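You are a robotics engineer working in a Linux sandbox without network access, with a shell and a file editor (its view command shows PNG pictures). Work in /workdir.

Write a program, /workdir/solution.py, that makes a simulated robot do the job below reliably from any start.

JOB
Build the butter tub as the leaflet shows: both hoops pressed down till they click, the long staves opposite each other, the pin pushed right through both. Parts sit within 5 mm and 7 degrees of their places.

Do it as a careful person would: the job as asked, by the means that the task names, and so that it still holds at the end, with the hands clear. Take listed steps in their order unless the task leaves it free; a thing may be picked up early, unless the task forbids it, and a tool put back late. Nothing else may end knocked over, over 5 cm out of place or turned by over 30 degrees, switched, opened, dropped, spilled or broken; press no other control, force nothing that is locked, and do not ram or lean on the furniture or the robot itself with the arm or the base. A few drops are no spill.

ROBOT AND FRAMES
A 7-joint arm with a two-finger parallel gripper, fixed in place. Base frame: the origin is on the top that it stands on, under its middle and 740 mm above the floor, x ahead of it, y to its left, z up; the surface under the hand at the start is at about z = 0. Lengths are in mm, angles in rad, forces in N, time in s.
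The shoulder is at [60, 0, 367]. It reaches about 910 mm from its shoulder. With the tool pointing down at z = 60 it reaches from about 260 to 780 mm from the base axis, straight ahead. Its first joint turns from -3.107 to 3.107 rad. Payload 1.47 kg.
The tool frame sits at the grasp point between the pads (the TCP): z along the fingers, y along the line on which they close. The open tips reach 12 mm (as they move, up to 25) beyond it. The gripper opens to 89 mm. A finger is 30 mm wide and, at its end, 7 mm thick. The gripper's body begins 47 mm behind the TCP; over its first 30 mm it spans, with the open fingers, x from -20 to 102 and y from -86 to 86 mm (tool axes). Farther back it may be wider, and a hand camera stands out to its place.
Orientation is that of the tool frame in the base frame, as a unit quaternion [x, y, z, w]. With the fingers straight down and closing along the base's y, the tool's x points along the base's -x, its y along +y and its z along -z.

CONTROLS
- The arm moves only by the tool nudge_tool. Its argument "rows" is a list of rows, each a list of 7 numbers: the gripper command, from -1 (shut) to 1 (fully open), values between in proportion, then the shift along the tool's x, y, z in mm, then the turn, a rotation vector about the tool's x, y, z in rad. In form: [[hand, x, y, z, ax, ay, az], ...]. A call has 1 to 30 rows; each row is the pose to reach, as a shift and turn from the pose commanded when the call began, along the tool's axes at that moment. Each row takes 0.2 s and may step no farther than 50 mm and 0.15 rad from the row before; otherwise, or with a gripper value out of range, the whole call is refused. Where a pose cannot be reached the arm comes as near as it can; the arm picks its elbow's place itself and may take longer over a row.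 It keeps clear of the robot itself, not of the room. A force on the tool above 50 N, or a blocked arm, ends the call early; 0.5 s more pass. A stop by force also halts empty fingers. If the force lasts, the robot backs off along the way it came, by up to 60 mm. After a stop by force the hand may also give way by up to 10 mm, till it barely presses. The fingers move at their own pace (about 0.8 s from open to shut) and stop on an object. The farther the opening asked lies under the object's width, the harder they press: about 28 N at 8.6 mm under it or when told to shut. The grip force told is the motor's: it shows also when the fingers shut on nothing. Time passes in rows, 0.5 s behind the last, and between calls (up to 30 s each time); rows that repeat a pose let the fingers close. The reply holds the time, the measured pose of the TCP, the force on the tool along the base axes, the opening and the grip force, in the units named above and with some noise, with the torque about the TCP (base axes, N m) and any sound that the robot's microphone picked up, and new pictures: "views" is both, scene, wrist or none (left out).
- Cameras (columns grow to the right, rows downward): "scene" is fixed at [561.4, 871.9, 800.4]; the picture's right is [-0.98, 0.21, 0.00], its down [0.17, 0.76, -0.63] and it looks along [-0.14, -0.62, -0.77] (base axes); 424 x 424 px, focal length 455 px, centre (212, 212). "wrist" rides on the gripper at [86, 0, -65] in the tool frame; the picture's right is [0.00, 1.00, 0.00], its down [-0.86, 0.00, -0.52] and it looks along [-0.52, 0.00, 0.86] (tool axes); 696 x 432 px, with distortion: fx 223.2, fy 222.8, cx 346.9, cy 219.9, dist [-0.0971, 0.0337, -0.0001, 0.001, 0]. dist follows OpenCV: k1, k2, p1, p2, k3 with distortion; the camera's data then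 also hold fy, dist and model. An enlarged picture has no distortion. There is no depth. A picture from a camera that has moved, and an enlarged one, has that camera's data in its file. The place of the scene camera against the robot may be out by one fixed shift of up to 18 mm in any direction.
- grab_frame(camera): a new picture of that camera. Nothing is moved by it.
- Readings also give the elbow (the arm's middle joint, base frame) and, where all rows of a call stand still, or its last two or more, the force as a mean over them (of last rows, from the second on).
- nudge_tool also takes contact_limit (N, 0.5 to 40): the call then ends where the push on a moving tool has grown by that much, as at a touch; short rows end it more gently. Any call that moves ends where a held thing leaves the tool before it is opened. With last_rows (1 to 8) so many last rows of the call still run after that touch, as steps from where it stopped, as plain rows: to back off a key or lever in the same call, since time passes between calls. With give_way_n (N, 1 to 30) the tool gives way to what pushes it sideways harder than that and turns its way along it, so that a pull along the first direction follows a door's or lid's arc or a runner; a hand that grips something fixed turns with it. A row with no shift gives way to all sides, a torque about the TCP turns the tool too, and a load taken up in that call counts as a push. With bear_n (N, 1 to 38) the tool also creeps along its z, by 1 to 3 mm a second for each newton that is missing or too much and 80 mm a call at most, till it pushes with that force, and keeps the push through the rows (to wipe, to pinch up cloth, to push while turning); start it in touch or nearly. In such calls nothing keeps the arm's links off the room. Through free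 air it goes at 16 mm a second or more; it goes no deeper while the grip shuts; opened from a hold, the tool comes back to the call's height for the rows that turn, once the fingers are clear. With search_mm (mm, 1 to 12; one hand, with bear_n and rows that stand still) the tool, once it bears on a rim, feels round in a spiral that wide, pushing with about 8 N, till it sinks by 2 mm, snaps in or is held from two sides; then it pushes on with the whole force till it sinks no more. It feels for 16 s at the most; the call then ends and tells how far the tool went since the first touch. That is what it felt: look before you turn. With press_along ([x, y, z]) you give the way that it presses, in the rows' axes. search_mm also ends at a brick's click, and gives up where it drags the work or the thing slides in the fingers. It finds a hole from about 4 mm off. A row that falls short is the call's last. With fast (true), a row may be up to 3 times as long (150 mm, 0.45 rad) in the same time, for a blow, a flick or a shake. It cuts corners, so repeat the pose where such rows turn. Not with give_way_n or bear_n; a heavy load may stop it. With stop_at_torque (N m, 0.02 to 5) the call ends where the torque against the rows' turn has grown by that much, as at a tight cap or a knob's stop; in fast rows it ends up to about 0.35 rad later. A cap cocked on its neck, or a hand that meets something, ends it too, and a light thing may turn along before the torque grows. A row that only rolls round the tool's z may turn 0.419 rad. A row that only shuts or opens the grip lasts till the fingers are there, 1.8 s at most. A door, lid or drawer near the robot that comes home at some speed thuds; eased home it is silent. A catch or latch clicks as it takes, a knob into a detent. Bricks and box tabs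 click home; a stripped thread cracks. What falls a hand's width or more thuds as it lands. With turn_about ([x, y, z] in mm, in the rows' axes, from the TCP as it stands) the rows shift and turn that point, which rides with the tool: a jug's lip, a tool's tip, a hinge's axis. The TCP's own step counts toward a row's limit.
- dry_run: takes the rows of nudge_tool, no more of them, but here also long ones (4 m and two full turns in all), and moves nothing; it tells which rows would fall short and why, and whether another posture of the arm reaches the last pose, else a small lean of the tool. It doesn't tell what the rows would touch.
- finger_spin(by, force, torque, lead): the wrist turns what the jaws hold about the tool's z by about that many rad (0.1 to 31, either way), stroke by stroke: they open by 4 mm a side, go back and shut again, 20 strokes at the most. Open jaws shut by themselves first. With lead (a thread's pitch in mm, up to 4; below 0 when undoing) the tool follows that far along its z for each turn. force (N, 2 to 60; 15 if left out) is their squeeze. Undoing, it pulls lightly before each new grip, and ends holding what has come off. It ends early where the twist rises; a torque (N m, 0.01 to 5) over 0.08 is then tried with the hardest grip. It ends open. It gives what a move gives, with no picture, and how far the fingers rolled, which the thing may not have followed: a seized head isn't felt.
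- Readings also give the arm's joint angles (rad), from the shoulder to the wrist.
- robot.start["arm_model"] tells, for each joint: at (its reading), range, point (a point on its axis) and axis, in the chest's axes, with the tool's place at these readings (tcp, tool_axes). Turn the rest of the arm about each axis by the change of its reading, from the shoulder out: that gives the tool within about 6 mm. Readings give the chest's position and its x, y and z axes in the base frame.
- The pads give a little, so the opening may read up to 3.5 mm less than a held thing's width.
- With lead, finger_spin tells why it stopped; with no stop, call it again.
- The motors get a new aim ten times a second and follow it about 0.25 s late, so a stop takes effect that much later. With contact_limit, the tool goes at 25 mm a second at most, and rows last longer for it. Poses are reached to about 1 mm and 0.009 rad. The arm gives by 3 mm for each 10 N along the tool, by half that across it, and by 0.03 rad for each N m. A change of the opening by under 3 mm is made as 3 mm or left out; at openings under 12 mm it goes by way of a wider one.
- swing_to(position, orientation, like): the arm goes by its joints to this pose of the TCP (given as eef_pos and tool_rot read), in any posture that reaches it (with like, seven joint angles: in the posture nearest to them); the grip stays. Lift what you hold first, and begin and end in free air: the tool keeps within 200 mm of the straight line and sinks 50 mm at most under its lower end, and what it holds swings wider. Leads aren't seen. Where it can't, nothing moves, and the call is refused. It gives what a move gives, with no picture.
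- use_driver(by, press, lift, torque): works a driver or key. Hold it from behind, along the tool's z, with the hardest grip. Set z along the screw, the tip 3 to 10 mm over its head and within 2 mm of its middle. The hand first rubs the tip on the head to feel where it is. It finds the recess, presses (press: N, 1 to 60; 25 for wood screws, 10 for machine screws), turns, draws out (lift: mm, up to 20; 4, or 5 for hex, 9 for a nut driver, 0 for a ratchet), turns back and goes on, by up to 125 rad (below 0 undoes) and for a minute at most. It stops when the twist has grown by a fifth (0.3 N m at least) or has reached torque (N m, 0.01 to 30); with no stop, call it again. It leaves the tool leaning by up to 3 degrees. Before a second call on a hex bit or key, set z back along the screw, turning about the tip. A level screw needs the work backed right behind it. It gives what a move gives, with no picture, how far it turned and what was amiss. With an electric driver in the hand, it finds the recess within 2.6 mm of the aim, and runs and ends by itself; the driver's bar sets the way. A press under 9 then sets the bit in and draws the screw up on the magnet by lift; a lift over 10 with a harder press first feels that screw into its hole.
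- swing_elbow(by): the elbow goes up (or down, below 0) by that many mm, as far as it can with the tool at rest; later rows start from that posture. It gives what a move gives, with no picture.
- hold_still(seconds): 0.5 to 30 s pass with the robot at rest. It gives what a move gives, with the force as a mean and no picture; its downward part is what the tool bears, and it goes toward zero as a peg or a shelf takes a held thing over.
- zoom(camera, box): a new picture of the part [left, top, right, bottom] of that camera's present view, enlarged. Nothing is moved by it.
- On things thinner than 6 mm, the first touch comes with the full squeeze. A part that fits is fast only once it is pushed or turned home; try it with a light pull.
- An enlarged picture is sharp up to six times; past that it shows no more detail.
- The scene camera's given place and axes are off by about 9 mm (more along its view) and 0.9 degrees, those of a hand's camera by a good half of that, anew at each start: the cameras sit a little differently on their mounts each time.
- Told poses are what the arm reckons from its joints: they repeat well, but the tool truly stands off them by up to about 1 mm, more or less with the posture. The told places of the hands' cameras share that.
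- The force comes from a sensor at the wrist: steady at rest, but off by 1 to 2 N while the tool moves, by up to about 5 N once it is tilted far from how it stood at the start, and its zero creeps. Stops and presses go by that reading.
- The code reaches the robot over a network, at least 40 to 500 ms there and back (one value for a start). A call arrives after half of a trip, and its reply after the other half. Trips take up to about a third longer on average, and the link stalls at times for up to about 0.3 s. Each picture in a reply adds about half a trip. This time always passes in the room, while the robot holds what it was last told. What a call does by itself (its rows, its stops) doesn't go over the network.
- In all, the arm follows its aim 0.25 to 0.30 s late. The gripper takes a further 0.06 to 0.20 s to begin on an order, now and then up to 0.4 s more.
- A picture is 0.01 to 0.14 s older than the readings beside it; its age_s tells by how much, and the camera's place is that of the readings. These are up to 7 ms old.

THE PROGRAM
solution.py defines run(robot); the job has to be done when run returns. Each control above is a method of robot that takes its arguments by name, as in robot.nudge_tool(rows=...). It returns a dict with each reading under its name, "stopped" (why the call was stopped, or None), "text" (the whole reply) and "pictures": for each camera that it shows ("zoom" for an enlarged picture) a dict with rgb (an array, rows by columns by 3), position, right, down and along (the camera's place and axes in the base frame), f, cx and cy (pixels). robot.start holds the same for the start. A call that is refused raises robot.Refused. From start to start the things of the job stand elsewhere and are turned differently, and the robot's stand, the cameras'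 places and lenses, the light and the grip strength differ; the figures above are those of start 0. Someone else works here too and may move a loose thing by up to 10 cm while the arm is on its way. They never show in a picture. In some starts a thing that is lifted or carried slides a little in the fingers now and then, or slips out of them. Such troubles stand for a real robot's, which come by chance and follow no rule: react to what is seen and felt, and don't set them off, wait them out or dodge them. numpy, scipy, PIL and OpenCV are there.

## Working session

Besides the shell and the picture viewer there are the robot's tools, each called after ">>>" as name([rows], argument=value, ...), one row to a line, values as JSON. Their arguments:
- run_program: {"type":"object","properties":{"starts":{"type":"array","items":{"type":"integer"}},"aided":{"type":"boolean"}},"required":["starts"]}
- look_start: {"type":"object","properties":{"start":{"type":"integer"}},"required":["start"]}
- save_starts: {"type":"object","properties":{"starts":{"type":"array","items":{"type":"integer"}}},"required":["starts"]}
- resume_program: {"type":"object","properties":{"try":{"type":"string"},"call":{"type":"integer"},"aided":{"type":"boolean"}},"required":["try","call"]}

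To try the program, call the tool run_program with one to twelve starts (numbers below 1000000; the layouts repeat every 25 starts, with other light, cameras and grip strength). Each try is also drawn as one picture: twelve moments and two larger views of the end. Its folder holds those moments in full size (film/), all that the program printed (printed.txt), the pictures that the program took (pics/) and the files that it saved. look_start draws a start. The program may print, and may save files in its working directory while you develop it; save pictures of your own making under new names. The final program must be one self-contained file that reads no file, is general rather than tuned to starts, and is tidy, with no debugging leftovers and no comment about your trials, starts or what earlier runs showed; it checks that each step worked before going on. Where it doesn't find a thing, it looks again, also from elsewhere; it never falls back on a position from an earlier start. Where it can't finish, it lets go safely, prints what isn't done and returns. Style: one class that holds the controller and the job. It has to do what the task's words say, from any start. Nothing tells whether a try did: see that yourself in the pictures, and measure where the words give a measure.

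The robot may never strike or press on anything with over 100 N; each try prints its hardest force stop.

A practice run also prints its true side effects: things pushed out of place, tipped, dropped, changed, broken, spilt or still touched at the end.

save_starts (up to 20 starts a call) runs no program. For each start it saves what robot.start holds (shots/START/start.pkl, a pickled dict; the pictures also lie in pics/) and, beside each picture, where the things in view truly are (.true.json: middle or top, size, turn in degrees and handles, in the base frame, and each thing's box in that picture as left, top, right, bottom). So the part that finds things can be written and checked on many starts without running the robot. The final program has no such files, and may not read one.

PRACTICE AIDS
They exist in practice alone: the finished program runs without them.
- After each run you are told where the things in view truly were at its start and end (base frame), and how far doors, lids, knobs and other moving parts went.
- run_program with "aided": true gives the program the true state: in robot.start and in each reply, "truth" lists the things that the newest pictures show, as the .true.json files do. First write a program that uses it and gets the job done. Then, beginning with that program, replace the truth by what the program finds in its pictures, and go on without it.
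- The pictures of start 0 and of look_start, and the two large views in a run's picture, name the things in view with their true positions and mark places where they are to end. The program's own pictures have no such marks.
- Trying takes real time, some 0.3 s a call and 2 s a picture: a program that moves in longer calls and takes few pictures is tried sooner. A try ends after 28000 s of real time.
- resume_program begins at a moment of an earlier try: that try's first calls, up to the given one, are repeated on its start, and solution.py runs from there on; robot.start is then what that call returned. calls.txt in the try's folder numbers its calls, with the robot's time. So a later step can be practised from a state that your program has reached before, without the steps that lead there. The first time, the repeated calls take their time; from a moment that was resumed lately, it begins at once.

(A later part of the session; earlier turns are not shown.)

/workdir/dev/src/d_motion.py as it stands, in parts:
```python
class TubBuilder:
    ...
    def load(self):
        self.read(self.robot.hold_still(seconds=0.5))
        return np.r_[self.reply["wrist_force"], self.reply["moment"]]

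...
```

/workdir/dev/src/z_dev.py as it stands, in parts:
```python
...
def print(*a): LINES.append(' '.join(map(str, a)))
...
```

View /workdir/runs/080_start718/film.png

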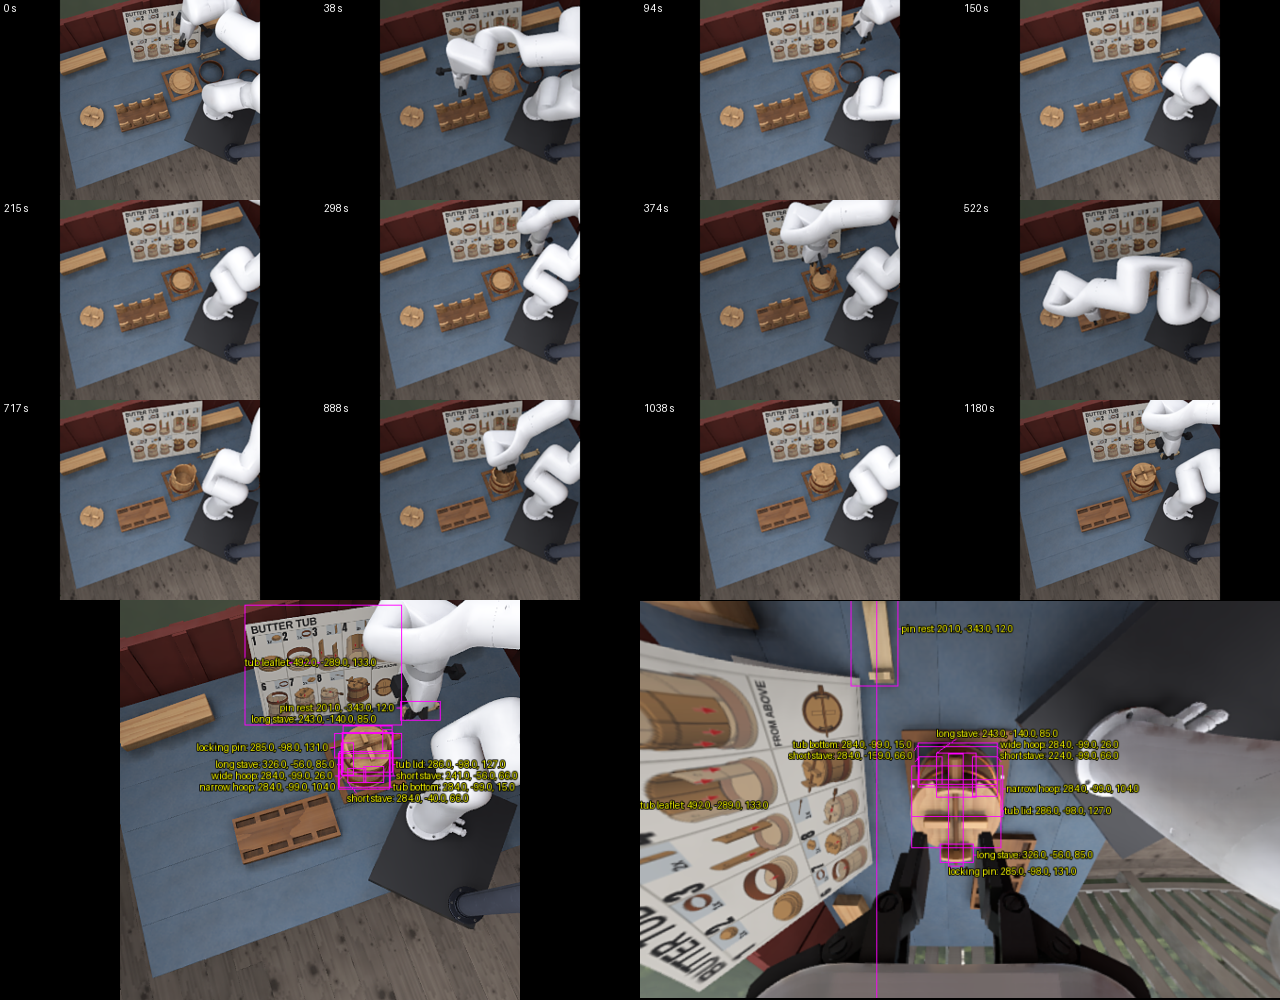

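```bash
cd /workdir; ls runs/080_start718; cat runs/080_start718/printed.txt | head; for r in runs/080_*; do echo $r $(cat $r/printed.txt | tr '\n' '|'); done
```

```text
calls.txt
film
film.png
pics
printed.txt
solution.py
Setback: the pin caught on the way in
The tub is built.
runs/080_start700 The tub is built.|
runs/080_start703 The tub is built.|
runs/080_start706 The tub is built.|
runs/080_start709 The tub is built.|
runs/080_start712 The tub is built.|
runs/080_start715 The tub is built.|
runs/080_start718 Setback: the pin caught on the way in|The tub is built.|
runs/080_start721 The tub is built.|
```

>>> run_program(starts=[726,729,732,735,738,741,744,747])

```text
start 726: the program ran to its end; ended at 1496 s after 879 calls; force stops 0; side effects: none; picture: runs/081_start726/film.png
truly, at the start (base frame, mm): long stave middle [397.0, 580.0, 77.0], turned -86.0 degrees; short stave middle [308.0, 573.0, 58.0], turned -86.0 degrees; short stave middle [312.0, 504.0, 58.0], turned -86.0 degrees; short stave middle [317.0, 434.0, 58.0], turned -86.0 degrees; long stave middle [411.0, 370.0, 77.0], turned -86.0 degrees; short stave middle [322.0, 364.0, 58.0], turned -86.0 degrees; short stave middle [402.0, 510.0, 58.0], turned -86.0 degrees; short stave middle [407.0, 440.0, 58.0], turned -86.0 degrees; tub lid middle [168.0, 701.0, 17.0], turned -1.0 degrees; locking pin middle [405.0, -37.0, 22.0], turned -77.0 degrees; wide hoop middle [272.0, 54.0, 14.0], turned -85.0 degrees; narrow hoop middle [205.0, -139.0, 10.0], turned -61.0 degrees; tub leaflet middle [565.0, 291.0, 133.0], turned -92.0 degrees; tub bottom middle [270.0, 230.0, 15.0], turned -90.0 degrees; stave stand middle [359.0, 472.0, 11.0], turned -86.0 degrees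; pin rest middle [404.0, -33.0, 12.0], turned -77.0 degrees
truly, at the end (base frame, mm): long stave middle [271.0, 290.0, 85.0], turned -180.0 degrees; short stave middle [229.0, 272.0, 66.0], turned -133.0 degrees; short stave middle [229.0, 189.0, 66.0], turned -45.0 degrees; short stave middle [211.0, 230.0, 66.0], turned -89.0 degrees; long stave middle [271.0, 173.0, 85.0], turned 0.0 degrees; short stave middle [312.0, 272.0, 66.0], turned 135.0 degrees; short stave middle [313.0, 190.0, 66.0], turned 46.0 degrees; tub lid middle [271.0, 232.0, 127.0], turned -90.0 degrees; locking pin middle [272.0, 232.0, 131.0], turned -90.0 degrees; wide hoop middle [271.0, 231.0, 26.0], turned -84.0 degrees; narrow hoop middle [271.0, 231.0, 104.0], turned -30.0 degrees; tub bottom middle [271.0, 231.0, 15.0], turned -89.0 degrees; pin rest middle [405.0, -33.0, 12.0], turned -77.0 degrees; tub leaflet middle [565.0, 291.0, 133.0], turned -92.0 degrees; stave stand middle [359.0, 472.0, 11.0], turned -86.0 degrees
Setback: the long stave slipped out
Setback: the pin has slid too far to be aimed
Setback: the pin caught on the way in
Setback: the pin has slid too far to be aimed
The tub is built.

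start 729: the program ran to its end; ended at 1638 s after 980 calls; force stops 0; side effects: none; picture: runs/081_start729/film.png
truly, at the start (base frame, mm): long stave middle [560.0, 216.0, 77.0], turned -120.0 degrees; short stave middle [482.0, 261.0, 58.0], turned -120.0 degrees; short stave middle [447.0, 200.0, 58.0], turned -120.0 degrees; short stave middle [412.0, 139.0, 58.0], turned -120.0 degrees; long stave middle [455.0, 34.0, 77.0], turned -120.0 degrees; short stave middle [377.0, 79.0, 58.0], turned -120.0 degrees; short stave middle [525.0, 155.0, 58.0], turned -120.0 degrees; short stave middle [490.0, 94.0, 58.0], turned -120.0 degrees; tub lid middle [641.0, 364.0, 17.0], turned 6.0 degrees; locking pin middle [190.0, -381.0, 7.0], turned 49.0 degrees; wide hoop middle [147.0, -153.0, 14.0], turned -149.0 degrees; stave stand middle [468.0, 147.0, 11.0], turned -120.0 degrees; tub leaflet middle [533.0, -115.0, 133.0], turned -130.0 degrees; tub bottom middle [283.0, -28.0, 15.0], turned -135.0 degrees
truly, at the end (base frame, mm): long stave middle [325.0, 13.0, 85.0], turned 135.0 degrees; short stave middle [283.0, 30.0, 66.0], turned 180.0 degrees; short stave middle [241.0, 13.0, 66.0], turned -135.0 degrees; short stave middle [283.0, -89.0, 66.0], turned 0.0 degrees; long stave middle [241.0, -71.0, 85.0], turned -45.0 degrees; short stave middle [342.0, -29.0, 66.0], turned 90.0 degrees; short stave middle [224.0, -30.0, 66.0], turned -90.0 degrees; tub lid middle [283.0, -28.0, 127.0], turned -135.0 degrees; locking pin middle [283.0, -29.0, 131.0], turned -135.0 degrees; wide hoop middle [283.0, -29.0, 26.0], turned -120.0 degrees; narrow hoop middle [283.0, -29.0, 104.0], turned -80.0 degrees; tub bottom middle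 [283.0, -29.0, 15.0], turned -135.0 degrees; pin rest middle [213.0, -270.0, 12.0], turned -135.0 degrees; tub leaflet middle [533.0, -115.0, 133.0], turned -130.0 degrees; stave stand middle [468.0, 147.0, 11.0], turned -120.0 degrees
Setback: the stave caught on the way down
Setback: the pin has slid too far to be aimed
The tub is built.

start 732: the program ran to its end; ended at 1164 s after 730 calls; force stops 0; side effects: none; picture: runs/081_start732/film.png
truly, at the start (base frame, mm): long stave middle [655.0, 44.0, 77.0], turned -141.0 degrees; short stave middle [598.0, 114.0, 58.0], turned -141.0 degrees; short stave middle [544.0, 70.0, 58.0], turned -141.0 degrees; short stave middle [490.0, 26.0, 58.0], turned -141.0 degrees; long stave middle [492.0, -88.0, 77.0], turned -141.0 degrees; short stave middle [436.0, -19.0, 58.0], turned -141.0 degrees; short stave middle [601.0, 0.0, 58.0], turned -141.0 degrees; short stave middle [547.0, -44.0, 58.0], turned -141.0 degrees; tub lid middle [573.0, 316.0, 17.0], turned -168.0 degrees; locking pin middle [252.0, -356.0, 22.0], turned -107.0 degrees; wide hoop middle [153.0, -215.0, 14.0], turned -135.0 degrees; narrow hoop middle [-53.0, -309.0, 10.0], turned -131.0 degrees; pin rest middle [253.0, -352.0, 12.0], turned -107.0 degrees; juniper billet middle [241.0, -594.0, 28.0], turned -137.0 degrees; tub bottom middle [283.0, -99.0, 15.0], turned -135.0 degrees; tub leaflet middle [593.0, -226.0, 133.0], turned -133.0 degrees
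truly, at the end (base frame, mm): long stave middle [326.0, -57.0, 85.0], turned 135.0 degrees; short stave middle [283.0, -41.0, 66.0], turned 180.0 degrees; short stave middle [224.0, -99.0, 66.0], turned -90.0 degrees; long stave middle [241.0, -141.0, 85.0], turned -45.0 degrees; short stave middle [241.0, -58.0, 66.0], turned -134.0 degrees; short stave middle [325.0, -141.0, 66.0], turned 45.0 degrees; short stave middle [283.0, -158.0, 66.0], turned 0.0 degrees; tub lid middle [283.0, -99.0, 127.0], turned 45.0 degrees; locking pin middle [282.0, -100.0, 131.0], turned -136.0 degrees; wide hoop middle [283.0, -100.0, 26.0], turned -106.0 degrees; narrow hoop middle [283.0, -100.0, 104.0], turned -99.0 degrees; tub bottom middle [283.0, -100.0, 15.0], turned -135.0 degrees; pin rest middle [254.0, -353.0, 12.0], turned -106.0 degrees; tub leaflet middle [593.0, -226.0, 133.0], turned -133.0 degrees
The tub is built.

start 735: the program ran to its end; ended at 3109 s after 1750 calls; force stops 0; side effects: none; picture: runs/081_start735/film.png
truly, at the start (base frame, mm): long stave middle [306.0, 323.0, 77.0], turned -90.0 degrees; short stave middle [216.0, 324.0, 58.0], turned -90.0 degrees; short stave middle [215.0, 254.0, 58.0], turned -90.0 degrees; short stave middle [215.0, 184.0, 58.0], turned -90.0 degrees; long stave middle [304.0, 113.0, 77.0], turned -90.0 degrees; short stave middle [215.0, 114.0, 58.0], turned -90.0 degrees; short stave middle [305.0, 253.0, 58.0], turned -90.0 degrees; short stave middle [305.0, 183.0, 58.0], turned -90.0 degrees; tub lid middle [285.0, 489.0, 17.0], turned 68.0 degrees; locking pin middle [462.0, -257.0, 22.0], turned -53.0 degrees; wide hoop middle [182.0, -260.0, 14.0], turned -85.0 degrees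; narrow hoop middle [191.0, -462.0, 10.0], turned -95.0 degrees; tub leaflet middle [548.0, 74.0, 133.0], turned -93.0 degrees; stave stand middle [260.0, 219.0, 11.0], turned -90.0 degrees; juniper billet middle [590.0, 450.0, 20.0], turned -87.0 degrees
truly, at the end (base frame, mm): long stave middle [271.0, -131.0, 85.0], turned 0.0 degrees; short stave middle [312.0, -114.0, 66.0], turned 45.0 degrees; short stave middle [329.0, -72.0, 66.0], turned 91.0 degrees; short stave middle [211.0, -71.0, 66.0], turned -91.0 degrees; long stave middle [271.0, -11.0, 85.0], turned 180.0 degrees; short stave middle [313.0, -29.0, 66.0], turned 135.0 degrees; short stave middle [228.0, -113.0, 66.0], turned -45.0 degrees; short stave middle [269.0, -316.0, 50.0], turned 124.0 degrees; tub lid middle [285.0, 489.0, 17.0], turned 68.0 degrees; locking pin middle [460.0, -258.0, 22.0], turned -53.0 degrees; wide hoop middle [270.0, -71.0, 26.0], turned -57.0 degrees; narrow hoop middle [191.0, -462.0, 10.0], turned -95.0 degrees; pin rest middle [459.0, -255.0, 12.0], turned -53.0 degrees; tub bottom middle [270.0, -71.0, 15.0], turned -91.0 degrees; juniper billet middle [590.0, -450.0, 28.0], turned -92.0 degrees
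Setback: the stave does not stand well in its place
Setback: the arm did not get where it should
Setback: the stave does not stand well in its place
Setback: the stave met something on the way down
Setback: the stave caught on the way down
Setback: the stave caught on the way down
Setback: the stave caught on the way down
Setback: the stave caught on the way down
Setback: the short stave is no longer where it was
Setback: the stave met something on the way down
Setback: the stave met something on the way down
Setback: the stave met something on the way down
Setback: the stave met something on the way down
Setback: the stave met something on the way down
Setback: the stave met something on the way down
Setback: the stave met something on the way down
Setback: the stave met something on the way down
Giving up: too many tries went wrong
Not done: set the staves, set the narrow hoop, press the narrow hoop home, set the lid, push the pin through.

start 738: the program ran to its end; ended at 945 s after 663 calls; force stops 0; side effects: none; picture: runs/081_start738/film.png
truly, at the start (base frame, mm): long stave middle [319.0, 496.0, 77.0], turned -78.0 degrees; short stave middle [231.0, 478.0, 58.0], turned -78.0 degrees; short stave middle [245.0, 410.0, 58.0], turned -78.0 degrees; short stave middle [259.0, 341.0, 58.0], turned -78.0 degrees; long stave middle [361.0, 291.0, 77.0], turned -78.0 degrees; short stave middle [273.0, 273.0, 58.0], turned -78.0 degrees; short stave middle [333.0, 428.0, 58.0], turned -78.0 degrees; short stave middle [347.0, 359.0, 58.0], turned -78.0 degrees; tub lid middle [150.0, 625.0, 17.0], turned 9.0 degrees; locking pin middle [357.0, -90.0, 22.0], turned -99.0 degrees; wide hoop middle [206.0, -46.0, 14.0], turned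 -99.0 degrees; narrow hoop middle [157.0, -268.0, 10.0], turned -59.0 degrees; tub leaflet middle [564.0, 236.0, 133.0], turned -90.0 degrees; stave stand middle [295.0, 385.0, 11.0], turned -78.0 degrees; tub bottom middle [270.0, 130.0, 15.0], turned -90.0 degrees
truly, at the end (base frame, mm): long stave middle [270.0, 189.0, 85.0], turned -180.0 degrees; short stave middle [229.0, 87.0, 66.0], turned -46.0 degrees; short stave middle [329.0, 129.0, 66.0], turned 90.0 degrees; long stave middle [270.0, 69.0, 85.0], turned -1.0 degrees; short stave middle [311.0, 88.0, 66.0], turned 44.0 degrees; short stave middle [229.0, 171.0, 66.0], turned -134.0 degrees; short stave middle [211.0, 130.0, 66.0], turned -91.0 degrees; tub lid middle [271.0, 129.0, 127.0], turned -90.0 degrees; locking pin middle [270.0, 130.0, 131.0], turned -90.0 degrees; wide hoop middle [270.0, 129.0, 26.0], turned -68.0 degrees; narrow hoop middle [270.0, 129.0, 104.0], turned -28.0 degrees; tub bottom middle [270.0, 129.0, 15.0], turned -90.0 degrees; pin rest middle [357.0, -87.0, 12.0], turned -98.0 degrees; tub leaflet middle [564.0, 236.0, 133.0], turned -90.0 degrees; stave stand middle [295.0, 385.0, 11.0], turned -78.0 degrees
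The tub is built.

start 741: the program ran to its end; ended at 956 s after 686 calls; force stops 0; side effects: none; picture: runs/081_start741/film.png
truly, at the start (base frame, mm): long stave middle [700.0, 107.0, 77.0], turned -144.0 degrees; short stave middle [647.0, 180.0, 58.0], turned -144.0 degrees; short stave middle [590.0, 138.0, 58.0], turned -144.0 degrees; short stave middle [534.0, 97.0, 58.0], turned -144.0 degrees; long stave middle [531.0, -17.0, 77.0], turned -144.0 degrees; short stave middle [478.0, 55.0, 58.0], turned -144.0 degrees; short stave middle [644.0, 66.0, 58.0], turned -144.0 degrees; short stave middle [587.0, 24.0, 58.0], turned -144.0 degrees; tub lid middle [792.0, 285.0, 17.0], turned 56.0 degrees; locking pin middle [272.0, -418.0, 7.0], turned 49.0 degrees; wide hoop middle [187.0, -181.0, 14.0], turned -128.0 degrees; narrow hoop middle [68.0, -327.0, 10.0], turned -139.0 degrees; stave stand middle [589.0, 81.0, 11.0], turned -144.0 degrees; tub leaflet middle [587.0, -222.0, 133.0], turned -139.0 degrees; tub bottom middle [318.0, -64.0, 15.0], turned -135.0 degrees; juniper billet middle [912.0, 78.0, 20.0], turned -132.0 degrees
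truly, at the end (base frame, mm): long stave middle [360.0, -22.0, 85.0], turned 135.0 degrees; short stave middle [360.0, -106.0, 66.0], turned 45.0 degrees; short stave middle [377.0, -65.0, 66.0], turned 90.0 degrees; short stave middle [277.0, -21.0, 66.0], turned -135.0 degrees; long stave middle [276.0, -107.0, 85.0], turned -45.0 degrees; short stave middle [258.0, -64.0, 66.0], turned -90.0 degrees; short stave middle [318.0, -123.0, 66.0], turned 1.0 degrees; short stave middle [319.0, -4.0, 66.0], turned 180.0 degrees; tub lid middle [319.0, -65.0, 127.0], turned 45.0 degrees; locking pin middle [319.0, -64.0, 131.0], turned -135.0 degrees; wide hoop middle [318.0, -64.0, 26.0], turned -97.0 degrees; narrow hoop middle [318.0, -64.0, 104.0], turned -110.0 degrees; tub bottom middle [318.0, -64.0, 15.0], turned -135.0 degrees; pin rest middle [248.0, -304.0, 12.0], turned -135.0 degrees; tub leaflet middle [587.0, -222.0, 133.0], turned -139.0 degrees
The tub is built.

start 744: the program ran to its end; ended at 1261 s after 677 calls; force stops 0; side effects: none; picture: runs/081_start744/film.png
truly, at the start (base frame, mm): long stave middle [327.0, 225.0, 77.0], turned -80.0 degrees; short stave middle [238.0, 209.0, 58.0], turned -80.0 degrees; short stave middle [251.0, 140.0, 58.0], turned -80.0 degrees; short stave middle [263.0, 71.0, 58.0], turned -80.0 degrees; long stave middle [364.0, 19.0, 77.0], turned -80.0 degrees; short stave middle [275.0, 3.0, 58.0], turned -80.0 degrees; short stave middle [339.0, 156.0, 58.0], turned -80.0 degrees; short stave middle [352.0, 87.0, 58.0], turned -80.0 degrees; tub lid middle [97.0, 299.0, 17.0], turned -106.0 degrees; locking pin middle [435.0, -432.0, 7.0], turned 94.0 degrees; wide hoop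 middle [245.0, -350.0, 14.0], turned -82.0 degrees; narrow hoop middle [159.0, -567.0, 10.0], turned -107.0 degrees; pin rest middle [390.0, -390.0, 12.0], turned -90.0 degrees; tub bottom middle [270.0, -170.0, 15.0], turned -90.0 degrees; tub leaflet middle [574.0, -45.0, 133.0], turned -93.0 degrees; juniper billet middle [590.0, -550.0, 28.0], turned -92.0 degrees
truly, at the end (base frame, mm): long stave middle [270.0, -111.0, 85.0], turned 180.0 degrees; short stave middle [229.0, -213.0, 66.0], turned -46.0 degrees; short stave middle [329.0, -171.0, 66.0], turned 90.0 degrees; short stave middle [312.0, -212.0, 66.0], turned 46.0 degrees; long stave middle [271.0, -230.0, 85.0], turned 0.0 degrees; short stave middle [211.0, -171.0, 66.0], turned -90.0 degrees; tub lid middle [270.0, -171.0, 127.0], turned 90.0 degrees; locking pin middle [269.0, -170.0, 131.0], turned -89.0 degrees; wide hoop middle [270.0, -171.0, 26.0], turned -52.0 degrees; narrow hoop middle [270.0, -171.0, 104.0], turned -77.0 degrees; tub bottom middle [270.0, -171.0, 15.0], turned -90.0 degrees; pin rest middle [390.0, -391.0, 12.0], turned -90.0 degrees; tub leaflet middle [574.0, -45.0, 133.0], turned -93.0 degrees
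The tub is built.

start 747: the program ran to its end; ended at 1022 s after 689 calls; force stops 0; side effects: none; picture: runs/081_start747/film.png
truly, at the start (base frame, mm): long stave middle [535.0, 299.0, 77.0], turned -112.0 degrees; short stave middle [452.0, 333.0, 58.0], turned -112.0 degrees; short stave middle [425.0, 269.0, 58.0], turned -112.0 degrees; short stave middle [399.0, 204.0, 58.0], turned -112.0 degrees; long stave middle [455.0, 105.0, 77.0], turned -112.0 degrees; short stave middle [372.0, 139.0, 58.0], turned -112.0 degrees; short stave middle [508.0, 235.0, 58.0], turned -112.0 degrees; short stave middle [482.0, 170.0, 58.0], turned -112.0 degrees; tub lid middle [677.0, 338.0, 17.0], turned -131.0 degrees; locking pin middle [294.0, -405.0, 7.0], turned 59.0 degrees; wide hoop middle [215.0, -136.0, 14.0], turned -136.0 degrees; narrow hoop middle [123.0, -372.0, 10.0], turned -141.0 degrees; stave stand middle [453.0, 219.0, 11.0], turned -112.0 degrees; tub bottom middle [354.0, -28.0, 15.0], turned -135.0 degrees; tub leaflet middle [566.0, -128.0, 133.0], turned -134.0 degrees
truly, at the end (base frame, mm): long stave middle [396.0, 14.0, 85.0], turned 135.0 degrees; short stave middle [295.0, -28.0, 66.0], turned -90.0 degrees; short stave middle [354.0, 31.0, 66.0], turned -180.0 degrees; short stave middle [312.0, 13.0, 66.0], turned -134.0 degrees; long stave middle [312.0, -71.0, 85.0], turned -46.0 degrees; short stave middle [354.0, -87.0, 66.0], turned 0.0 degrees; short stave middle [413.0, -28.0, 66.0], turned 90.0 degrees; short stave middle [396.0, -70.0, 66.0], turned 46.0 degrees; tub lid middle [354.0, -28.0, 127.0], turned 45.0 degrees; locking pin middle [354.0, -28.0, 131.0], turned -134.0 degrees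; wide hoop middle [354.0, -29.0, 26.0], turned -106.0 degrees; narrow hoop middle [354.0, -29.0, 104.0], turned -110.0 degrees; tub bottom middle [354.0, -29.0, 15.0], turned -135.0 degrees; tub leaflet middle [566.0, -128.0, 133.0], turned -134.0 degrees; pin rest middle [283.0, -269.0, 12.0], turned -135.0 degrees; stave stand middle [453.0, 219.0, 11.0], turned -112.0 degrees
The tub is built.
```

View /workdir/runs/081_start735/film.png

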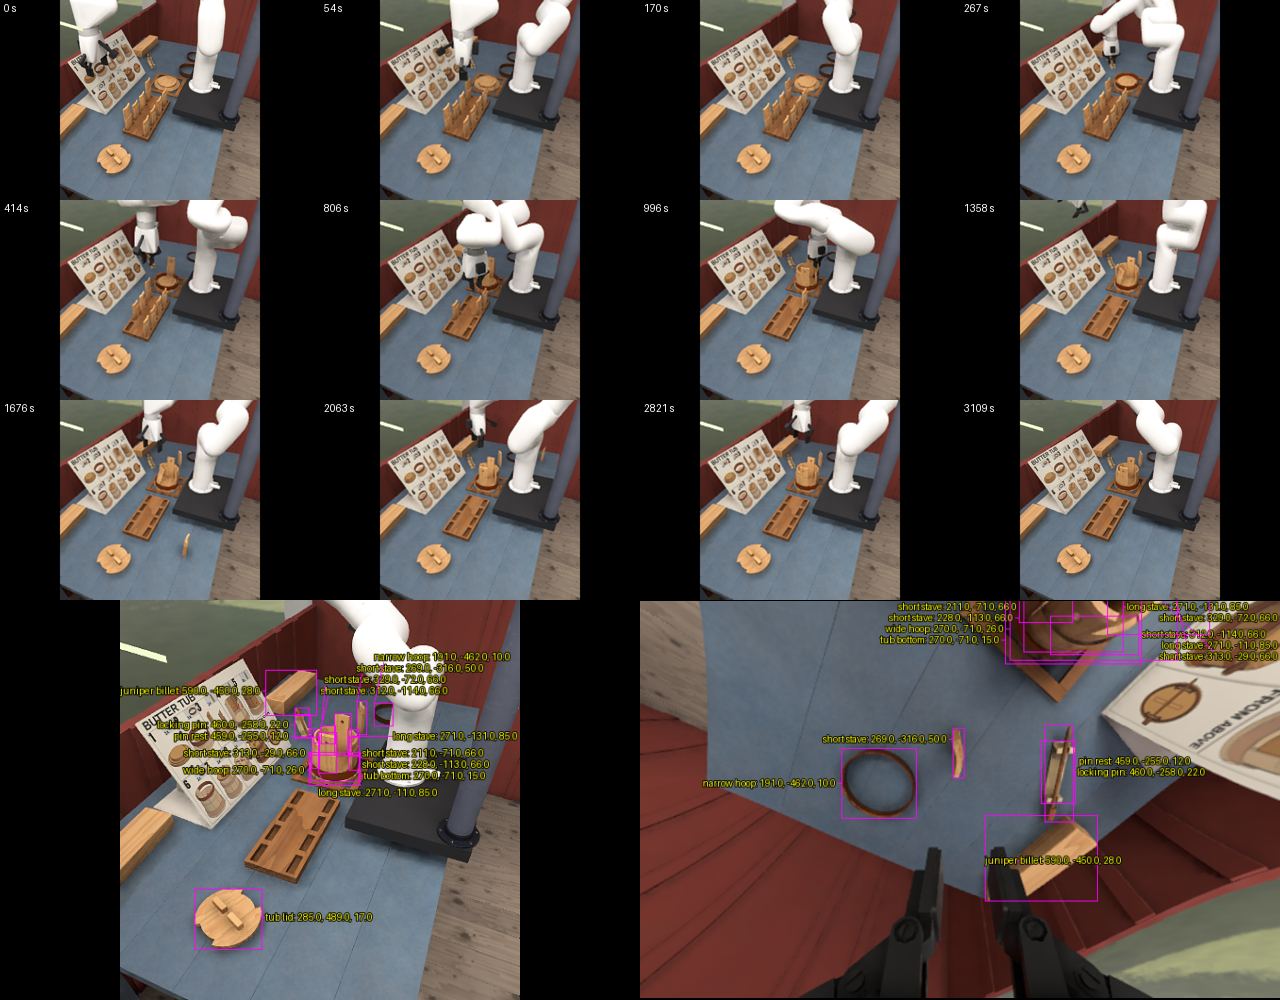

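```bash
cd /workdir/runs/081_start735; ls pics | wc -l; ls pics | head -5; ls film; head -c 1500 calls.txt; wc -l calls.txt; grep -n -i "stop\|touch" calls.txt | head -5
```

```text
784
000_scene.json
000_scene.png
000_wrist.json
000_wrist.png
004_zoom.json
00_0s.png
01_54s.png
02_170s.png
03_267s.png
04_414s.png
05_806s.png
06_996s.png
07_1358s.png
08_1676s.png
09_2063s.png
10_2821s.png
11_3109s.png
1 1.1 s nudge_tool
2 6.2 s nudge_tool
3 6.4 s zoom
4 12.8 s nudge_tool
5 14.3 s nudge_tool
6 15.8 s swing_to
7 17.7 s nudge_tool
8 20.2 s nudge_tool
9 20.4 s zoom
10 20.7 s zoom
11 24.1 s nudge_tool
12 24.2 s zoom
13 27.4 s nudge_tool
14 27.5 s zoom
15 31.2 s nudge_tool
16 31.4 s zoom
17 32.7 s nudge_tool
18 35.7 s nudge_tool
19 35.8 s zoom
20 37.1 s nudge_tool
21 40.3 s nudge_tool
22 40.5 s zoom
23 40.8 s zoom
24 48.8 s nudge_tool
25 49.0 s zoom
26 51.5 s nudge_tool
27 51.7 s zoom
28 54.5 s nudge_tool
29 54.6 s zoom
30 57.4 s nudge_tool
31 57.5 s zoom
32 67.5 s nudge_tool
33 67.7 s zoom
34 69.6 s nudge_tool
35 69.8 s zoom
36 72.5 s nudge_tool
37 72.7 s zoom
38 75.4 s nudge_tool
39 75.6 s zoom
40 91.2 s nudge_tool
41 92.6 s nudge_tool
42 93.9 s nudge_tool
43 94.0 s zoom
44 97.2 s nudge_tool
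45 98.6 s nudge_tool
46 104.1 s nudge_tool
47 105.7 s nudge_tool
48 106.7 s swing_to
49 108.7 s nudge_tool
50 111.0 s nudge_tool
51 112.5 s nudge_tool
52 113.6 s nudge_tool
53 113.8 s zoom
54 118.1 s nudge_tool
55 118.3 s zoom
56 121.0 s nudge_tool
57 121.2 s zoom
58 128.5 s nudge_tool
59 128.7 s zoom
60 130.7 s nudge_tool
61 130.9 s zoom
62 133.6 s nudge_tool
63 133.8 s zoom
64 138.1 s nudge_tool
65 138.3 s zoom
66 146.7 s nudge_tool
67 148.1 s nudge_tool
68 151.2 s nudge_tool
69 152.3 s nudge_tool
70 152.5 s zoom
71 154.7 s nudge_tool
72 154.8 s zoom
73 157.6 s nudge_tool
74 157.7 s zoom
75 160.4 s nudge_tool
76 160.6 s zoom
77 170.4 s nudge_tool
78 172.9 s nudge_tool
79 174.0 s nudge_to1750 calls.txt
```

```bash
cd /workdir/runs/081_start735; cat pics/004_zoom.json; echo; python - <<'EOF'
import json,glob,os,numpy as np
calls={}
for l in open('calls.txt'):
    p=l.split(); calls[int(p[0])]=(float(p[1]),p[3])
zs=[k for k in calls if calls[k][1]=='zoom']
fs=sorted(glob.glob('pics/*_zoom.json'),key=lambda f:int(os.path.basename(f).split('_')[0]))
print(len(zs),len(fs))
for k,f in zip(zs,fs):
    d=json.load(open(f))
    if calls[k][0]>400 and calls[k][0]<2000: print(k,calls[k][0],os.path.basename(f),np.round(d['position']).tolist(),np.round(d['along'],2).tolist(),round(d['f']))
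EOF
```

```text
{"position": [420.0, 245.5, 386.1], "right": [0.5632, -0.8263, -0.0005], "down": [-0.7082, -0.483, 0.5149], "along": [-0.4256, -0.2896, -0.8573], "f": 209.3, "cx": 348.3, "cy": 221.1, "age_s": 0.033}
390 390
235 402.7 270_zoom.json [353.0, -126.0, 207.0] [-0.52, -0.02, -0.86] 321
239 407.3 274_zoom.json [353.0, -123.0, 280.0] [-0.52, -0.03, -0.86] 646
244 414.6 280_zoom.json [302.0, 196.0, 300.0] [-0.01, -0.52, -0.85] 749
246 416.5 282_zoom.json [303.0, 199.0, 245.0] [-0.0, -0.51, -0.86] 540
253 426.3 289_zoom.json [304.0, 199.0, 333.0] [-0.01, -0.53, -0.85] 322
257 432.5 293_zoom.json [356.0, 3.0, 370.0] [-0.52, -0.02, -0.86] 321
259 438.9 296_zoom.json [354.0, 3.0, 241.0] [-0.52, -0.01, -0.86] 375
260 439.4 297_zoom.json [354.0, 3.0, 241.0] [-0.52, -0.01, -0.86] 321
272 452.5 309_zoom.json [354.0, -8.0, 281.0] [-0.52, -0.02, -0.85] 645
278 465.9 316_zoom.json [301.0, 96.0, 261.0] [0.01, 0.52, -0.86] 792
280 467.8 318_zoom.json [300.0, 94.0, 207.0] [0.0, 0.52, -0.86] 573
289 479.1 327_zoom.json [298.0, 95.0, 303.0] [0.01, 0.51, -0.86] 356
294 489.0 332_zoom.json [335.0, 25.0, 333.0] [0.05, -0.62, -0.79] 362
296 495.7 335_zoom.json [334.0, 12.0, 210.0] [0.04, -0.5, -0.86] 267
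297 496.2 336_zoom.json [334.0, 12.0, 210.0] [0.04, -0.5, -0.86] 348
302 501.4 341_zoom.json [322.0, 12.0, 187.0] [0.04, -0.5, -0.86] 349
306 506.4 345_zoom.json [318.0, 10.0, 281.0] [0.05, -0.51, -0.86] 845
318 531.0 358_zoom.json [292.0, 141.0, 316.0] [-0.18, 0.48, -0.86] 302
320 533.9 360_zoom.json [346.0, 204.0, 316.0] [-0.5, 0.11, -0.86] 481
322 536.8 362_zoom.json [322.0, 283.0, 316.0] [-0.37, -0.37, -0.85] 331
326 545.5 366_zoom.json [409.0, -39.0, 314.0] [-0.39, -0.35, -0.85] 468
328 548.4 368_zoom.json [330.0, -11.0, 316.0] [0.08, -0.51, -0.85] 417
330 552.9 370_zoom.json [426.0, -121.0, 316.0] [-0.5, 0.15, -0.86] 527
331 555.3 371_zoom.json [426.0, -121.0, 316.0] [-0.5, 0.15, -0.86] 1230
353 604.0 395_zoom.json [291.0, 141.0, 315.0] [-0.18, 0.48, -0.86] 302
355 606.9 397_zoom.json [345.0, 204.0, 316.0] [-0.5, 0.11, -0.86] 488
357 609.8 399_zoom.json [322.0, 284.0, 316.0] [-0.36, -0.37, -0.86] 335
361 617.8 404_zoom.json [409.0, -40.0, 315.0] [-0.4, -0.34, -0.85] 472
363 620.7 406_zoom.json [330.0, -11.0, 315.0] [0.08, -0.52, -0.85] 415
365 625.2 408_zoom.json [426.0, -121.0, 316.0] [-0.49, 0.15, -0.86] 538
373 646.6 416_zoom.json [211.0, 236.0, 261.0] [0.02, 0.52, -0.86] 792
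375 648.4 418_zoom.json [210.0, 236.0, 206.0] [0.02, 0.52, -0.86] 571
381 656.9 425_zoom.json [210.0, 237.0, 302.0] [0.01, 0.51, -0.86] 356
386 668.1 430_zoom.json [380.0, -60.0, 338.0] [-0.36, -0.38, -0.85] 351
388 674.6 432_zoom.json [380.0, -61.0, 210.0] [-0.36, -0.38, -0.85] 232
389 675.0 433_zoom.json [380.0, -61.0, 210.0] [-0.36, -0.38, -0.85] 350
401 688.3 446_zoom.json [369.0, -46.0, 279.0] [-0.37, -0.38, -0.85] 829
413 714.4 458_zoom.json [278.0, 128.0, 316.0] [-0.19, 0.48, -0.86] 352
415 717.3 460_zoom.json [330.0, 192.0, 317.0] [-0.5, 0.1, -0.86] 509
417 720.1 462_zoom.json [306.0, 270.0, 316.0] [-0.36, -0.37, -0.86] 322
421 728.8 467_zoom.json [408.0, -40.0, 316.0] [-0.39, -0.34, -0.86] 474
423 731.7 469_zoom.json [330.0, -12.0, 316.0] [0.08, -0.51, -0.86] 416
425 736.2 471_zoom.json [426.0, -120.0, 316.0] [-0.5, 0.14, -0.86] 537
426 738.8 472_zoom.json [426.0, -120.0, 316.0] [-0.5, 0.14, -0.86] 1122
434 757.8 480_zoom.json [212.0, 166.0, 260.0] [0.01, 0.52, -0.86] 792
436 759.7 482_zoom.json [214.0, 166.0, 205.0] [0.01, 0.53, -0.85] 572
443 769.2 490_zoom.json [212.0, 167.0, 301.0] [0.01, 0.52, -0.85] 356
447 776.8 494_zoom.json [250.0, 32.0, 338.0] [0.44, -0.31, -0.84] 355
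449 783.2 496_zoom.json [250.0, 32.0, 208.0] [0.43, -0.31, -0.85] 226
450 783.7 497_zoom.json [250.0, 32.0, 209.0] [0.44, -0.31, -0.85] 355
457 791.3 504_zoom.json [240.0, 25.0, 193.0] [0.42, -0.31, -0.85] 355
461 796.5 508_zoom.json [232.0, 20.0, 280.0] [0.45, -0.28, -0.85] 844
466 806.0 514_zoom.json [293.0, 144.0, 269.0] [-0.39, 0.33, -0.86] 939
475 833.9 523_zoom.json [292.0, 182.0, 259.0] [-0.31, 0.01, -0.95] 1266
477 835.7 525_zoom.json [251.0, 184.0, 225.0] [-0.31, 0.01, -0.95] 1103
485 845.1 533_zoom.json [226.0, 186.0, 264.0] [-0.32, 0.0, -0.95] 658
491 858.6 540_zoom.json [255.0, -316.0, 241.0] [0.29, 0.16, -0.94] 645
499 869.3 548_zoom.json [346.0, -270.0, 336.0] [-0.44, -0.27, -0.86] 343
501 872.2 550_zoom.json [349.0, -353.0, 336.0] [-0.46, 0.23, -0.86] 342
503 875.0 552_zoom.json [283.0, -400.0, 336.0] [-0.06, 0.51, -0.86] 400
506 883.9 555_zoom.json [278.0, -403.0, 292.0] [-0.06, 0.51, -0.86] 816
508 886.8 557_zoom.json [347.0, -353.0, 292.0] [-0.46, 0.22, -0.86] 761
510 889.7 559_zoom.json [344.0, -272.0, 291.0] [-0.44, -0.27, -0.86] 752
518 918.9 568_zoom.json [222.0, -239.0, 254.0] [0.28, -0.44, -0.86] 790
520 920.5 570_zoom.json [221.0, -234.0, 199.0] [0.28, -0.44, -0.85] 572
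529 931.6 579_zoom.json [222.0, -235.0, 294.0] [0.28, -0.43, -0.86] 356
533 940.1 583_zoom.json [214.0, -155.0, 340.0] [-0.11, 0.5, -0.86] 354
535 946.5 586_zoom.json [214.0, -157.0, 210.0] [-0.11, 0.51, -0.85] 252
536 947.1 587_zoom.json [214.0, -157.0, 210.0] [-0.11, 0.51, -0.85] 354
540 951.4 591_zoom.json [226.0, -157.0, 188.0] [-0.11, 0.5, -0.86] 353
544 956.3 595_zoom.json [228.0, -152.0, 283.0] [-0.11, 0.48, -0.87] 862
549 963.1 600_zoom.json [301.0, 171.0, 261.0] [0.01, 0.51, -0.86] 796
551 964.9 602_zoom.json [298.0, 165.0, 205.0] [0.02, 0.52, -0.85] 569
557 973.4 608_zoom.json [297.0, 167.0, 302.0] [0.02, 0.51, -0.86] 358
562 987.0 613_zoom.json [281.0, -178.0, 340.0] [-0.37, 0.34, -0.86] 348
564 993.5 615_zoom.json [280.0, -179.0, 209.0] [-0.38, 0.35, -0.86] 231
565 994.0 616_zoom.json [280.0, -179.0, 209.0] [-0.38, 0.35, -0.86] 348
570 999.2 622_zoom.json [290.0, -171.0, 186.0] [-0.37, 0.35, -0.86] 348
574 1004.0 626_zoom.json [291.0, -169.0, 281.0] [-0.38, 0.35, -0.86] 839
579 1013.3 631_zoom.json [204.0, 198.0, 261.0] [0.02, -0.51, -0.86] 792
581 1015.2 633_zoom.json [211.0, 196.0, 206.0] [0.02, -0.51, -0.86] 571
590 1026.7 642_zoom.json [211.0, 198.0, 301.0] [0.02, -0.51, -0.86] 358
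594 1032.0 646_zoom.json [275.0, 43.0, 340.0] [-0.35, -0.38, -0.86] 350
598 1039.6 650_zoom.json [276.0, 43.0, 304.0] [-0.35, -0.38, -0.86] 350
603 1047.6 655_zoom.json [216.0, -246.0, 204.0] [0.31, -0.41, -0.86] 350
617 1074.0 670_zoom.json [360.0, -182.0, 316.0] [-0.1, 0.51, -0.86] 472
619 1076.9 672_zoom.json [281.0, -156.0, 317.0] [0.38, 0.36, -0.86] 439
621 1081.4 674_zoom.json [423.0, -128.0, 316.0] [-0.48, 0.19, -0.86] 531
625 1092.1 678_zoom.json [353.0, -104.0, 273.0] [0.03, 0.52, -0.86] 739
629 1098.3 682_zoom.json [198.0, -364.0, 266.0] [0.43, 0.28, -0.86] 1129
638 1123.4 692_zoom.json [344.0, 3.0, 307.0] [-0.5, -0.08, -0.86] 749
640 1125.0 694_zoom.json [343.0, 1.0, 252.0] [-0.5, -0.08, -0.86] 536
647 1134.7 701_zoom.json [343.0, -0.0, 341.0] [-0.5, -0.08, -0.86] 322
650 1137.7 704_zoom.json [353.0, 5.0, 370.0] [-0.5, -0.03, -0.86] 323
652 1144.1 706_zoom.json [353.0, 5.0, 242.0] [-0.5, -0.03, -0.86] 386
653 1144.6 707_zoom.json [353.0, 5.0, 242.0] [-0.5, -0.03, -0.86] 322
662 1153.1 716_zoom.json [353.0, -7.0, 231.0] [-0.5, -0.01, -0.86] 322
666 1157.2 720_zoom.json [354.0, -7.0, 282.0] [-0.52, -0.02, -0.86] 320
671 1165.5 726_zoom.json [45.0, -266.0, 233.0] [0.02, -0.52, -0.85] 320
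685 1193.0 740_zoom.json [360.0, -181.0, 316.0] [-0.1, 0.5, -0.86] 564
687 1195.9 742_zoom.json [281.0, -156.0, 316.0] [0.37, 0.35, -0.86] 487
689 1200.6 744_zoom.json [423.0, -128.0, 316.0] [-0.48, 0.19, -0.86] 585
693 1210.2 748_zoom.json [134.0, -363.0, 266.0] [-0.52, 0.02, -0.86] 856
697 1215.7 752_zoom.json [359.0, -87.0, 276.0] [-0.27, -0.43, -0.86] 685
701 1220.4 756_zoom.json [342.0, -269.0, 266.0] [-0.43, -0.29, -0.86] 1191
705 1225.7 761_zoom.json [367.0, 53.0, 274.0] [-0.05, -0.52, -0.86] 820
715 1254.5 771_zoom.json [366.0, -126.0, 308.0] [-0.52, -0.03, -0.85] 744
717 1256.1 773_zoom.json [360.0, -125.0, 255.0] [-0.52, -0.02, -0.86] 540
726 1267.7 782_zoom.json [359.0, -125.0, 344.0] [-0.52, -0.03, -0.85] 322
729 1270.6 785_zoom.json [356.0, -139.0, 372.0] [-0.52, -0.01, -0.85] 324
731 1277.1 787_zoom.json [356.0, -138.0, 244.0] [-0.51, -0.02, -0.86] 398
732 1277.5 788_zoom.json [356.0, -138.0, 244.0] [-0.51, -0.02, -0.86] 324
739 1285.2 795_zoom.json [354.0, -124.0, 210.0] [-0.51, -0.02, -0.86] 324
743 1289.6 800_zoom.json [354.0, -122.0, 281.0] [-0.51, -0.02, -0.86] 649
748 1297.0 805_zoom.json [53.0, -270.0, 290.0] [-0.03, -0.52, -0.85] 744
750 1298.7 807_zoom.json [52.0, -265.0, 238.0] [-0.01, -0.52, -0.85] 541
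756 1307.4 813_zoom.json [52.0, -266.0, 326.0] [-0.02, -0.51, -0.86] 324
760 1313.5 817_zoom.json [356.0, 2.0, 372.0] [-0.51, -0.01, -0.86] 323
762 1320.0 819_zoom.json [356.0, 3.0, 243.0] [-0.51, -0.01, -0.86] 381
763 1320.5 820_zoom.json [356.0, 3.0, 243.0] [-0.51, -0.01, -0.86] 323
771 1328.1 828_zoom.json [357.0, -10.0, 232.0] [-0.51, 0.0, -0.86] 322
775 1332.1 832_zoom.json [358.0, -10.0, 282.0] [-0.52, -0.01, -0.85] 321
780 1340.5 837_zoom.json [48.0, -263.0, 233.0] [0.0, -0.53, -0.85] 321
794 1367.7 852_zoom.json [360.0, -181.0, 317.0] [-0.1, 0.5, -0.86] 620
796 1370.6 854_zoom.json [280.0, -156.0, 316.0] [0.38, 0.35, -0.86] 490
798 1375.1 856_zoom.json [424.0, -128.0, 316.0] [-0.48, 0.19, -0.86] 587
802 1383.6 860_zoom.json [134.0, -362.0, 266.0] [-0.51, 0.01, -0.86] 854
806 1389.5 864_zoom.json [371.0, 6.0, 274.0] [-0.13, -0.5, -0.86] 814
810 1394.5 868_zoom.json [341.0, -267.0, 266.0] [-0.43, -0.29, -0.86] 1201
814 1400.0 872_zoom.json [367.0, 56.0, 274.0] [-0.05, -0.51, -0.86] 823
817 1402.6 875_zoom.json [370.0, 56.0, 335.0] [-0.07, -0.51, -0.86] 384
819 1405.5 877_zoom.json [436.0, 6.0, 336.0] [-0.47, -0.22, -0.86] 387
821 1408.4 879_zoom.json [430.0, -76.0, 336.0] [-0.43, 0.28, -0.86] 376
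824 1416.0 882_zoom.json [425.0, -98.0, 303.0] [-0.42, 0.3, -0.86] 878
826 1418.9 884_zoom.json [436.0, -17.0, 304.0] [-0.48, -0.18, -0.86] 867
828 1421.8 886_zoom.json [373.0, 37.0, 303.0] [-0.11, -0.5, -0.86] 744
829 1428.3 887_zoom.json [373.0, 37.0, 303.0] [-0.11, -0.5, -0.86] 935
835 1439.9 894_zoom.json [348.0, -80.0, 282.0] [0.1, 0.03, -1.0] 1491
837 1441.5 896_zoom.json [324.0, -76.0, 233.0] [0.09, 0.02, -1.0] 1070
846 1453.0 905_zoom.json [301.0, -74.0, 247.0] [0.09, 0.03, -1.0] 436
851 1462.9 910_zoom.json [2.0, 343.0, 215.0] [0.09, 0.03, -1.0] 469
859 1473.2 918_zoom.json [-54.0, 357.0, 336.0] [0.51, 0.01, -0.86] 426
861 1476.1 920_zoom.json [-17.0, 430.0, 336.0] [0.29, -0.43, -0.86] 341
863 1479.0 922_zoom.json [65.0, 439.0, 336.0] [-0.2, -0.48, -0.86] 353
866 1487.1 925_zoom.json [67.0, 439.0, 291.0] [-0.21, -0.48, -0.85] 772
868 1490.0 927_zoom.json [-16.0, 430.0, 291.0] [0.29, -0.43, -0.85] 779
870 1492.8 929_zoom.json [-53.0, 356.0, 292.0] [0.52, 0.01, -0.86] 835
880 1529.1 940_zoom.json [52.0, -270.0, 292.0] [-0.02, -0.52, -0.86] 750
882 1530.7 942_zoom.json [52.0, -265.0, 237.0] [-0.02, -0.52, -0.86] 542
889 1540.3 949_zoom.json [53.0, -265.0, 326.0] [-0.01, -0.52, -0.85] 323
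893 1547.3 953_zoom.json [354.0, 4.0, 371.0] [-0.51, -0.02, -0.86] 321
895 1553.8 955_zoom.json [354.0, 3.0, 241.0] [-0.52, -0.02, -0.85] 382
896 1554.3 956_zoom.json [354.0, 3.0, 241.0] [-0.52, -0.02, -0.85] 321
906 1563.9 966_zoom.json [356.0, -8.0, 231.0] [-0.51, -0.0, -0.86] 321
910 1568.3 970_zoom.json [357.0, -10.0, 282.0] [-0.52, -0.01, -0.86] 319
915 1576.7 975_zoom.json [48.0, -266.0, 232.0] [0.0, -0.53, -0.85] 319
929 1604.7 990_zoom.json [360.0, -181.0, 315.0] [-0.1, 0.51, -0.86] 616
931 1607.6 992_zoom.json [280.0, -157.0, 315.0] [0.38, 0.36, -0.85] 578
933 1612.0 994_zoom.json [424.0, -129.0, 316.0] [-0.48, 0.19, -0.86] 587
937 1620.9 998_zoom.json [135.0, -362.0, 266.0] [-0.52, 0.01, -0.86] 851
942 1631.1 1003_zoom.json [120.0, 366.0, 266.0] [-0.52, -0.04, -0.85] 1124
947 1640.4 1008_zoom.json [343.0, -268.0, 266.0] [-0.43, -0.29, -0.86] 1195
951 1646.0 1012_zoom.json [365.0, 56.0, 276.0] [-0.05, -0.51, -0.86] 778
954 1649.5 1015_zoom.json [370.0, 55.0, 336.0] [-0.08, -0.51, -0.86] 386
956 1652.4 1017_zoom.json [436.0, 6.0, 336.0] [-0.47, -0.21, -0.86] 389
958 1655.3 1019_zoom.json [430.0, -77.0, 335.0] [-0.44, 0.28, -0.86] 375
961 1663.9 1022_zoom.json [422.0, -108.0, 299.0] [-0.41, 0.32, -0.85] 883
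963 1666.8 1024_zoom.json [435.0, -26.0, 300.0] [-0.48, -0.18, -0.86] 871
965 1669.7 1026_zoom.json [374.0, 28.0, 301.0] [-0.12, -0.5, -0.86] 750
966 1676.0 1027_zoom.json [374.0, 28.0, 301.0] [-0.12, -0.5, -0.86] 824
970 1682.4 1032_zoom.json [387.0, -5.0, 268.0] [-0.43, -0.28, -0.86] 814
972 1684.0 1034_zoom.json [382.0, 1.0, 214.0] [-0.43, -0.27, -0.86] 590
981 1695.6 1043_zoom.json [376.0, 8.0, 222.0] [-0.43, -0.27, -0.86] 353
987 1709.4 1049_zoom.json [-107.0, -480.0, 153.0] [0.77, -0.08, -0.63] 355
994 1718.3 1056_zoom.json [-79.0, -493.0, 336.0] [0.52, -0.03, -0.85] 410
996 1721.2 1058_zoom.json [-44.0, -567.0, 335.0] [0.31, 0.42, -0.85] 340
998 1724.1 1060_zoom.json [38.0, -577.0, 335.0] [-0.18, 0.48, -0.86] 355
1001 1731.8 1063_zoom.json [38.0, -578.0, 290.0] [-0.19, 0.48, -0.86] 761
1003 1734.7 1065_zoom.json [-45.0, -566.0, 291.0] [0.31, 0.41, -0.86] 770
1005 1737.6 1067_zoom.json [-80.0, -492.0, 291.0] [0.52, -0.03, -0.85] 811
1015 1768.0 1078_zoom.json [52.0, -270.0, 291.0] [-0.02, -0.52, -0.85] 745
1017 1769.7 1080_zoom.json [54.0, -264.0, 237.0] [-0.01, -0.52, -0.85] 540
1025 1780.1 1088_zoom.json [53.0, -264.0, 326.0] [-0.02, -0.52, -0.85] 322
1029 1786.3 1092_zoom.json [356.0, 1.0, 371.0] [-0.52, -0.01, -0.86] 322
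1031 1792.8 1094_zoom.json [356.0, 3.0, 242.0] [-0.52, -0.02, -0.85] 380
1032 1793.3 1095_zoom.json [356.0, 3.0, 242.0] [-0.52, -0.02, -0.85] 321
1042 1804.6 1105_zoom.json [356.0, -9.0, 280.0] [-0.52, -0.02, -0.85] 643
1052 1833.6 1115_zoom.json [25.0, 434.0, 254.0] [0.05, -0.51, -0.86] 794
1054 1835.2 1117_zoom.json [28.0, 436.0, 199.0] [0.04, -0.51, -0.86] 572
1061 1844.4 1124_zoom.json [26.0, 435.0, 295.0] [0.05, -0.52, -0.86] 358
1065 1851.3 1128_zoom.json [323.0, 14.0, 332.0] [0.14, -0.53, -0.84] 340
1067 1857.8 1130_zoom.json [322.0, 13.0, 204.0] [0.14, -0.52, -0.84] 230
1068 1858.3 1131_zoom.json [323.0, 14.0, 203.0] [0.13, -0.53, -0.84] 339
1075 1864.7 1139_zoom.json [310.0, 13.0, 197.0] [0.14, -0.52, -0.84] 340
1079 1868.7 1143_zoom.json [313.0, 12.0, 252.0] [0.08, -0.5, -0.86] 340
1085 1880.3 1149_zoom.json [64.0, -436.0, 198.0] [-0.11, 0.52, -0.84] 340
1095 1893.9 1159_zoom.json [360.0, -182.0, 315.0] [-0.1, 0.51, -0.86] 462
1097 1896.8 1161_zoom.json [282.0, -156.0, 316.0] [0.38, 0.36, -0.85] 433
1099 1901.5 1163_zoom.json [423.0, -128.0, 316.0] [-0.48, 0.19, -0.85] 520
1100 1905.4 1164_zoom.json [423.0, -128.0, 316.0] [-0.48, 0.19, -0.85] 784
1104 1911.1 1168_zoom.json [134.0, -363.0, 266.0] [-0.52, 0.01, -0.86] 1193
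1108 1916.0 1172_zoom.json [341.0, -268.0, 266.0] [-0.43, -0.29, -0.86] 1203
1112 1920.7 1176_zoom.json [367.0, -55.0, 275.0] [-0.23, -0.46, -0.86] 822
1120 1943.3 1184_zoom.json [273.0, -20.0, 336.0] [0.02, -0.51, -0.86] 387
1122 1946.2 1186_zoom.json [347.0, -58.0, 336.0] [-0.43, -0.29, -0.86] 374
1124 1949.1 1188_zoom.json [354.0, -140.0, 335.0] [-0.48, 0.2, -0.86] 433
1127 1957.9 1192_zoom.json [356.0, -136.0, 300.0] [-0.48, 0.2, -0.86] 988
1129 1960.8 1194_zoom.json [346.0, -53.0, 300.0] [-0.42, -0.3, -0.86] 848
1131 1963.7 1196_zoom.json [273.0, -17.0, 301.0] [0.02, -0.51, -0.86] 689
1135 1976.0 1200_zoom.json [92.0, -506.0, 266.0] [-0.52, 0.05, -0.85] 1195
1139 1982.3 1204_zoom.json [350.0, -37.0, 274.0] [-0.21, -0.47, -0.86] 891
1144 1989.5 1209_zoom.json [357.0, -154.0, 309.0] [-0.52, 0.07, -0.85] 748
1146 1991.2 1211_zoom.json [352.0, -146.0, 255.0] [-0.52, 0.06, -0.85] 539
```

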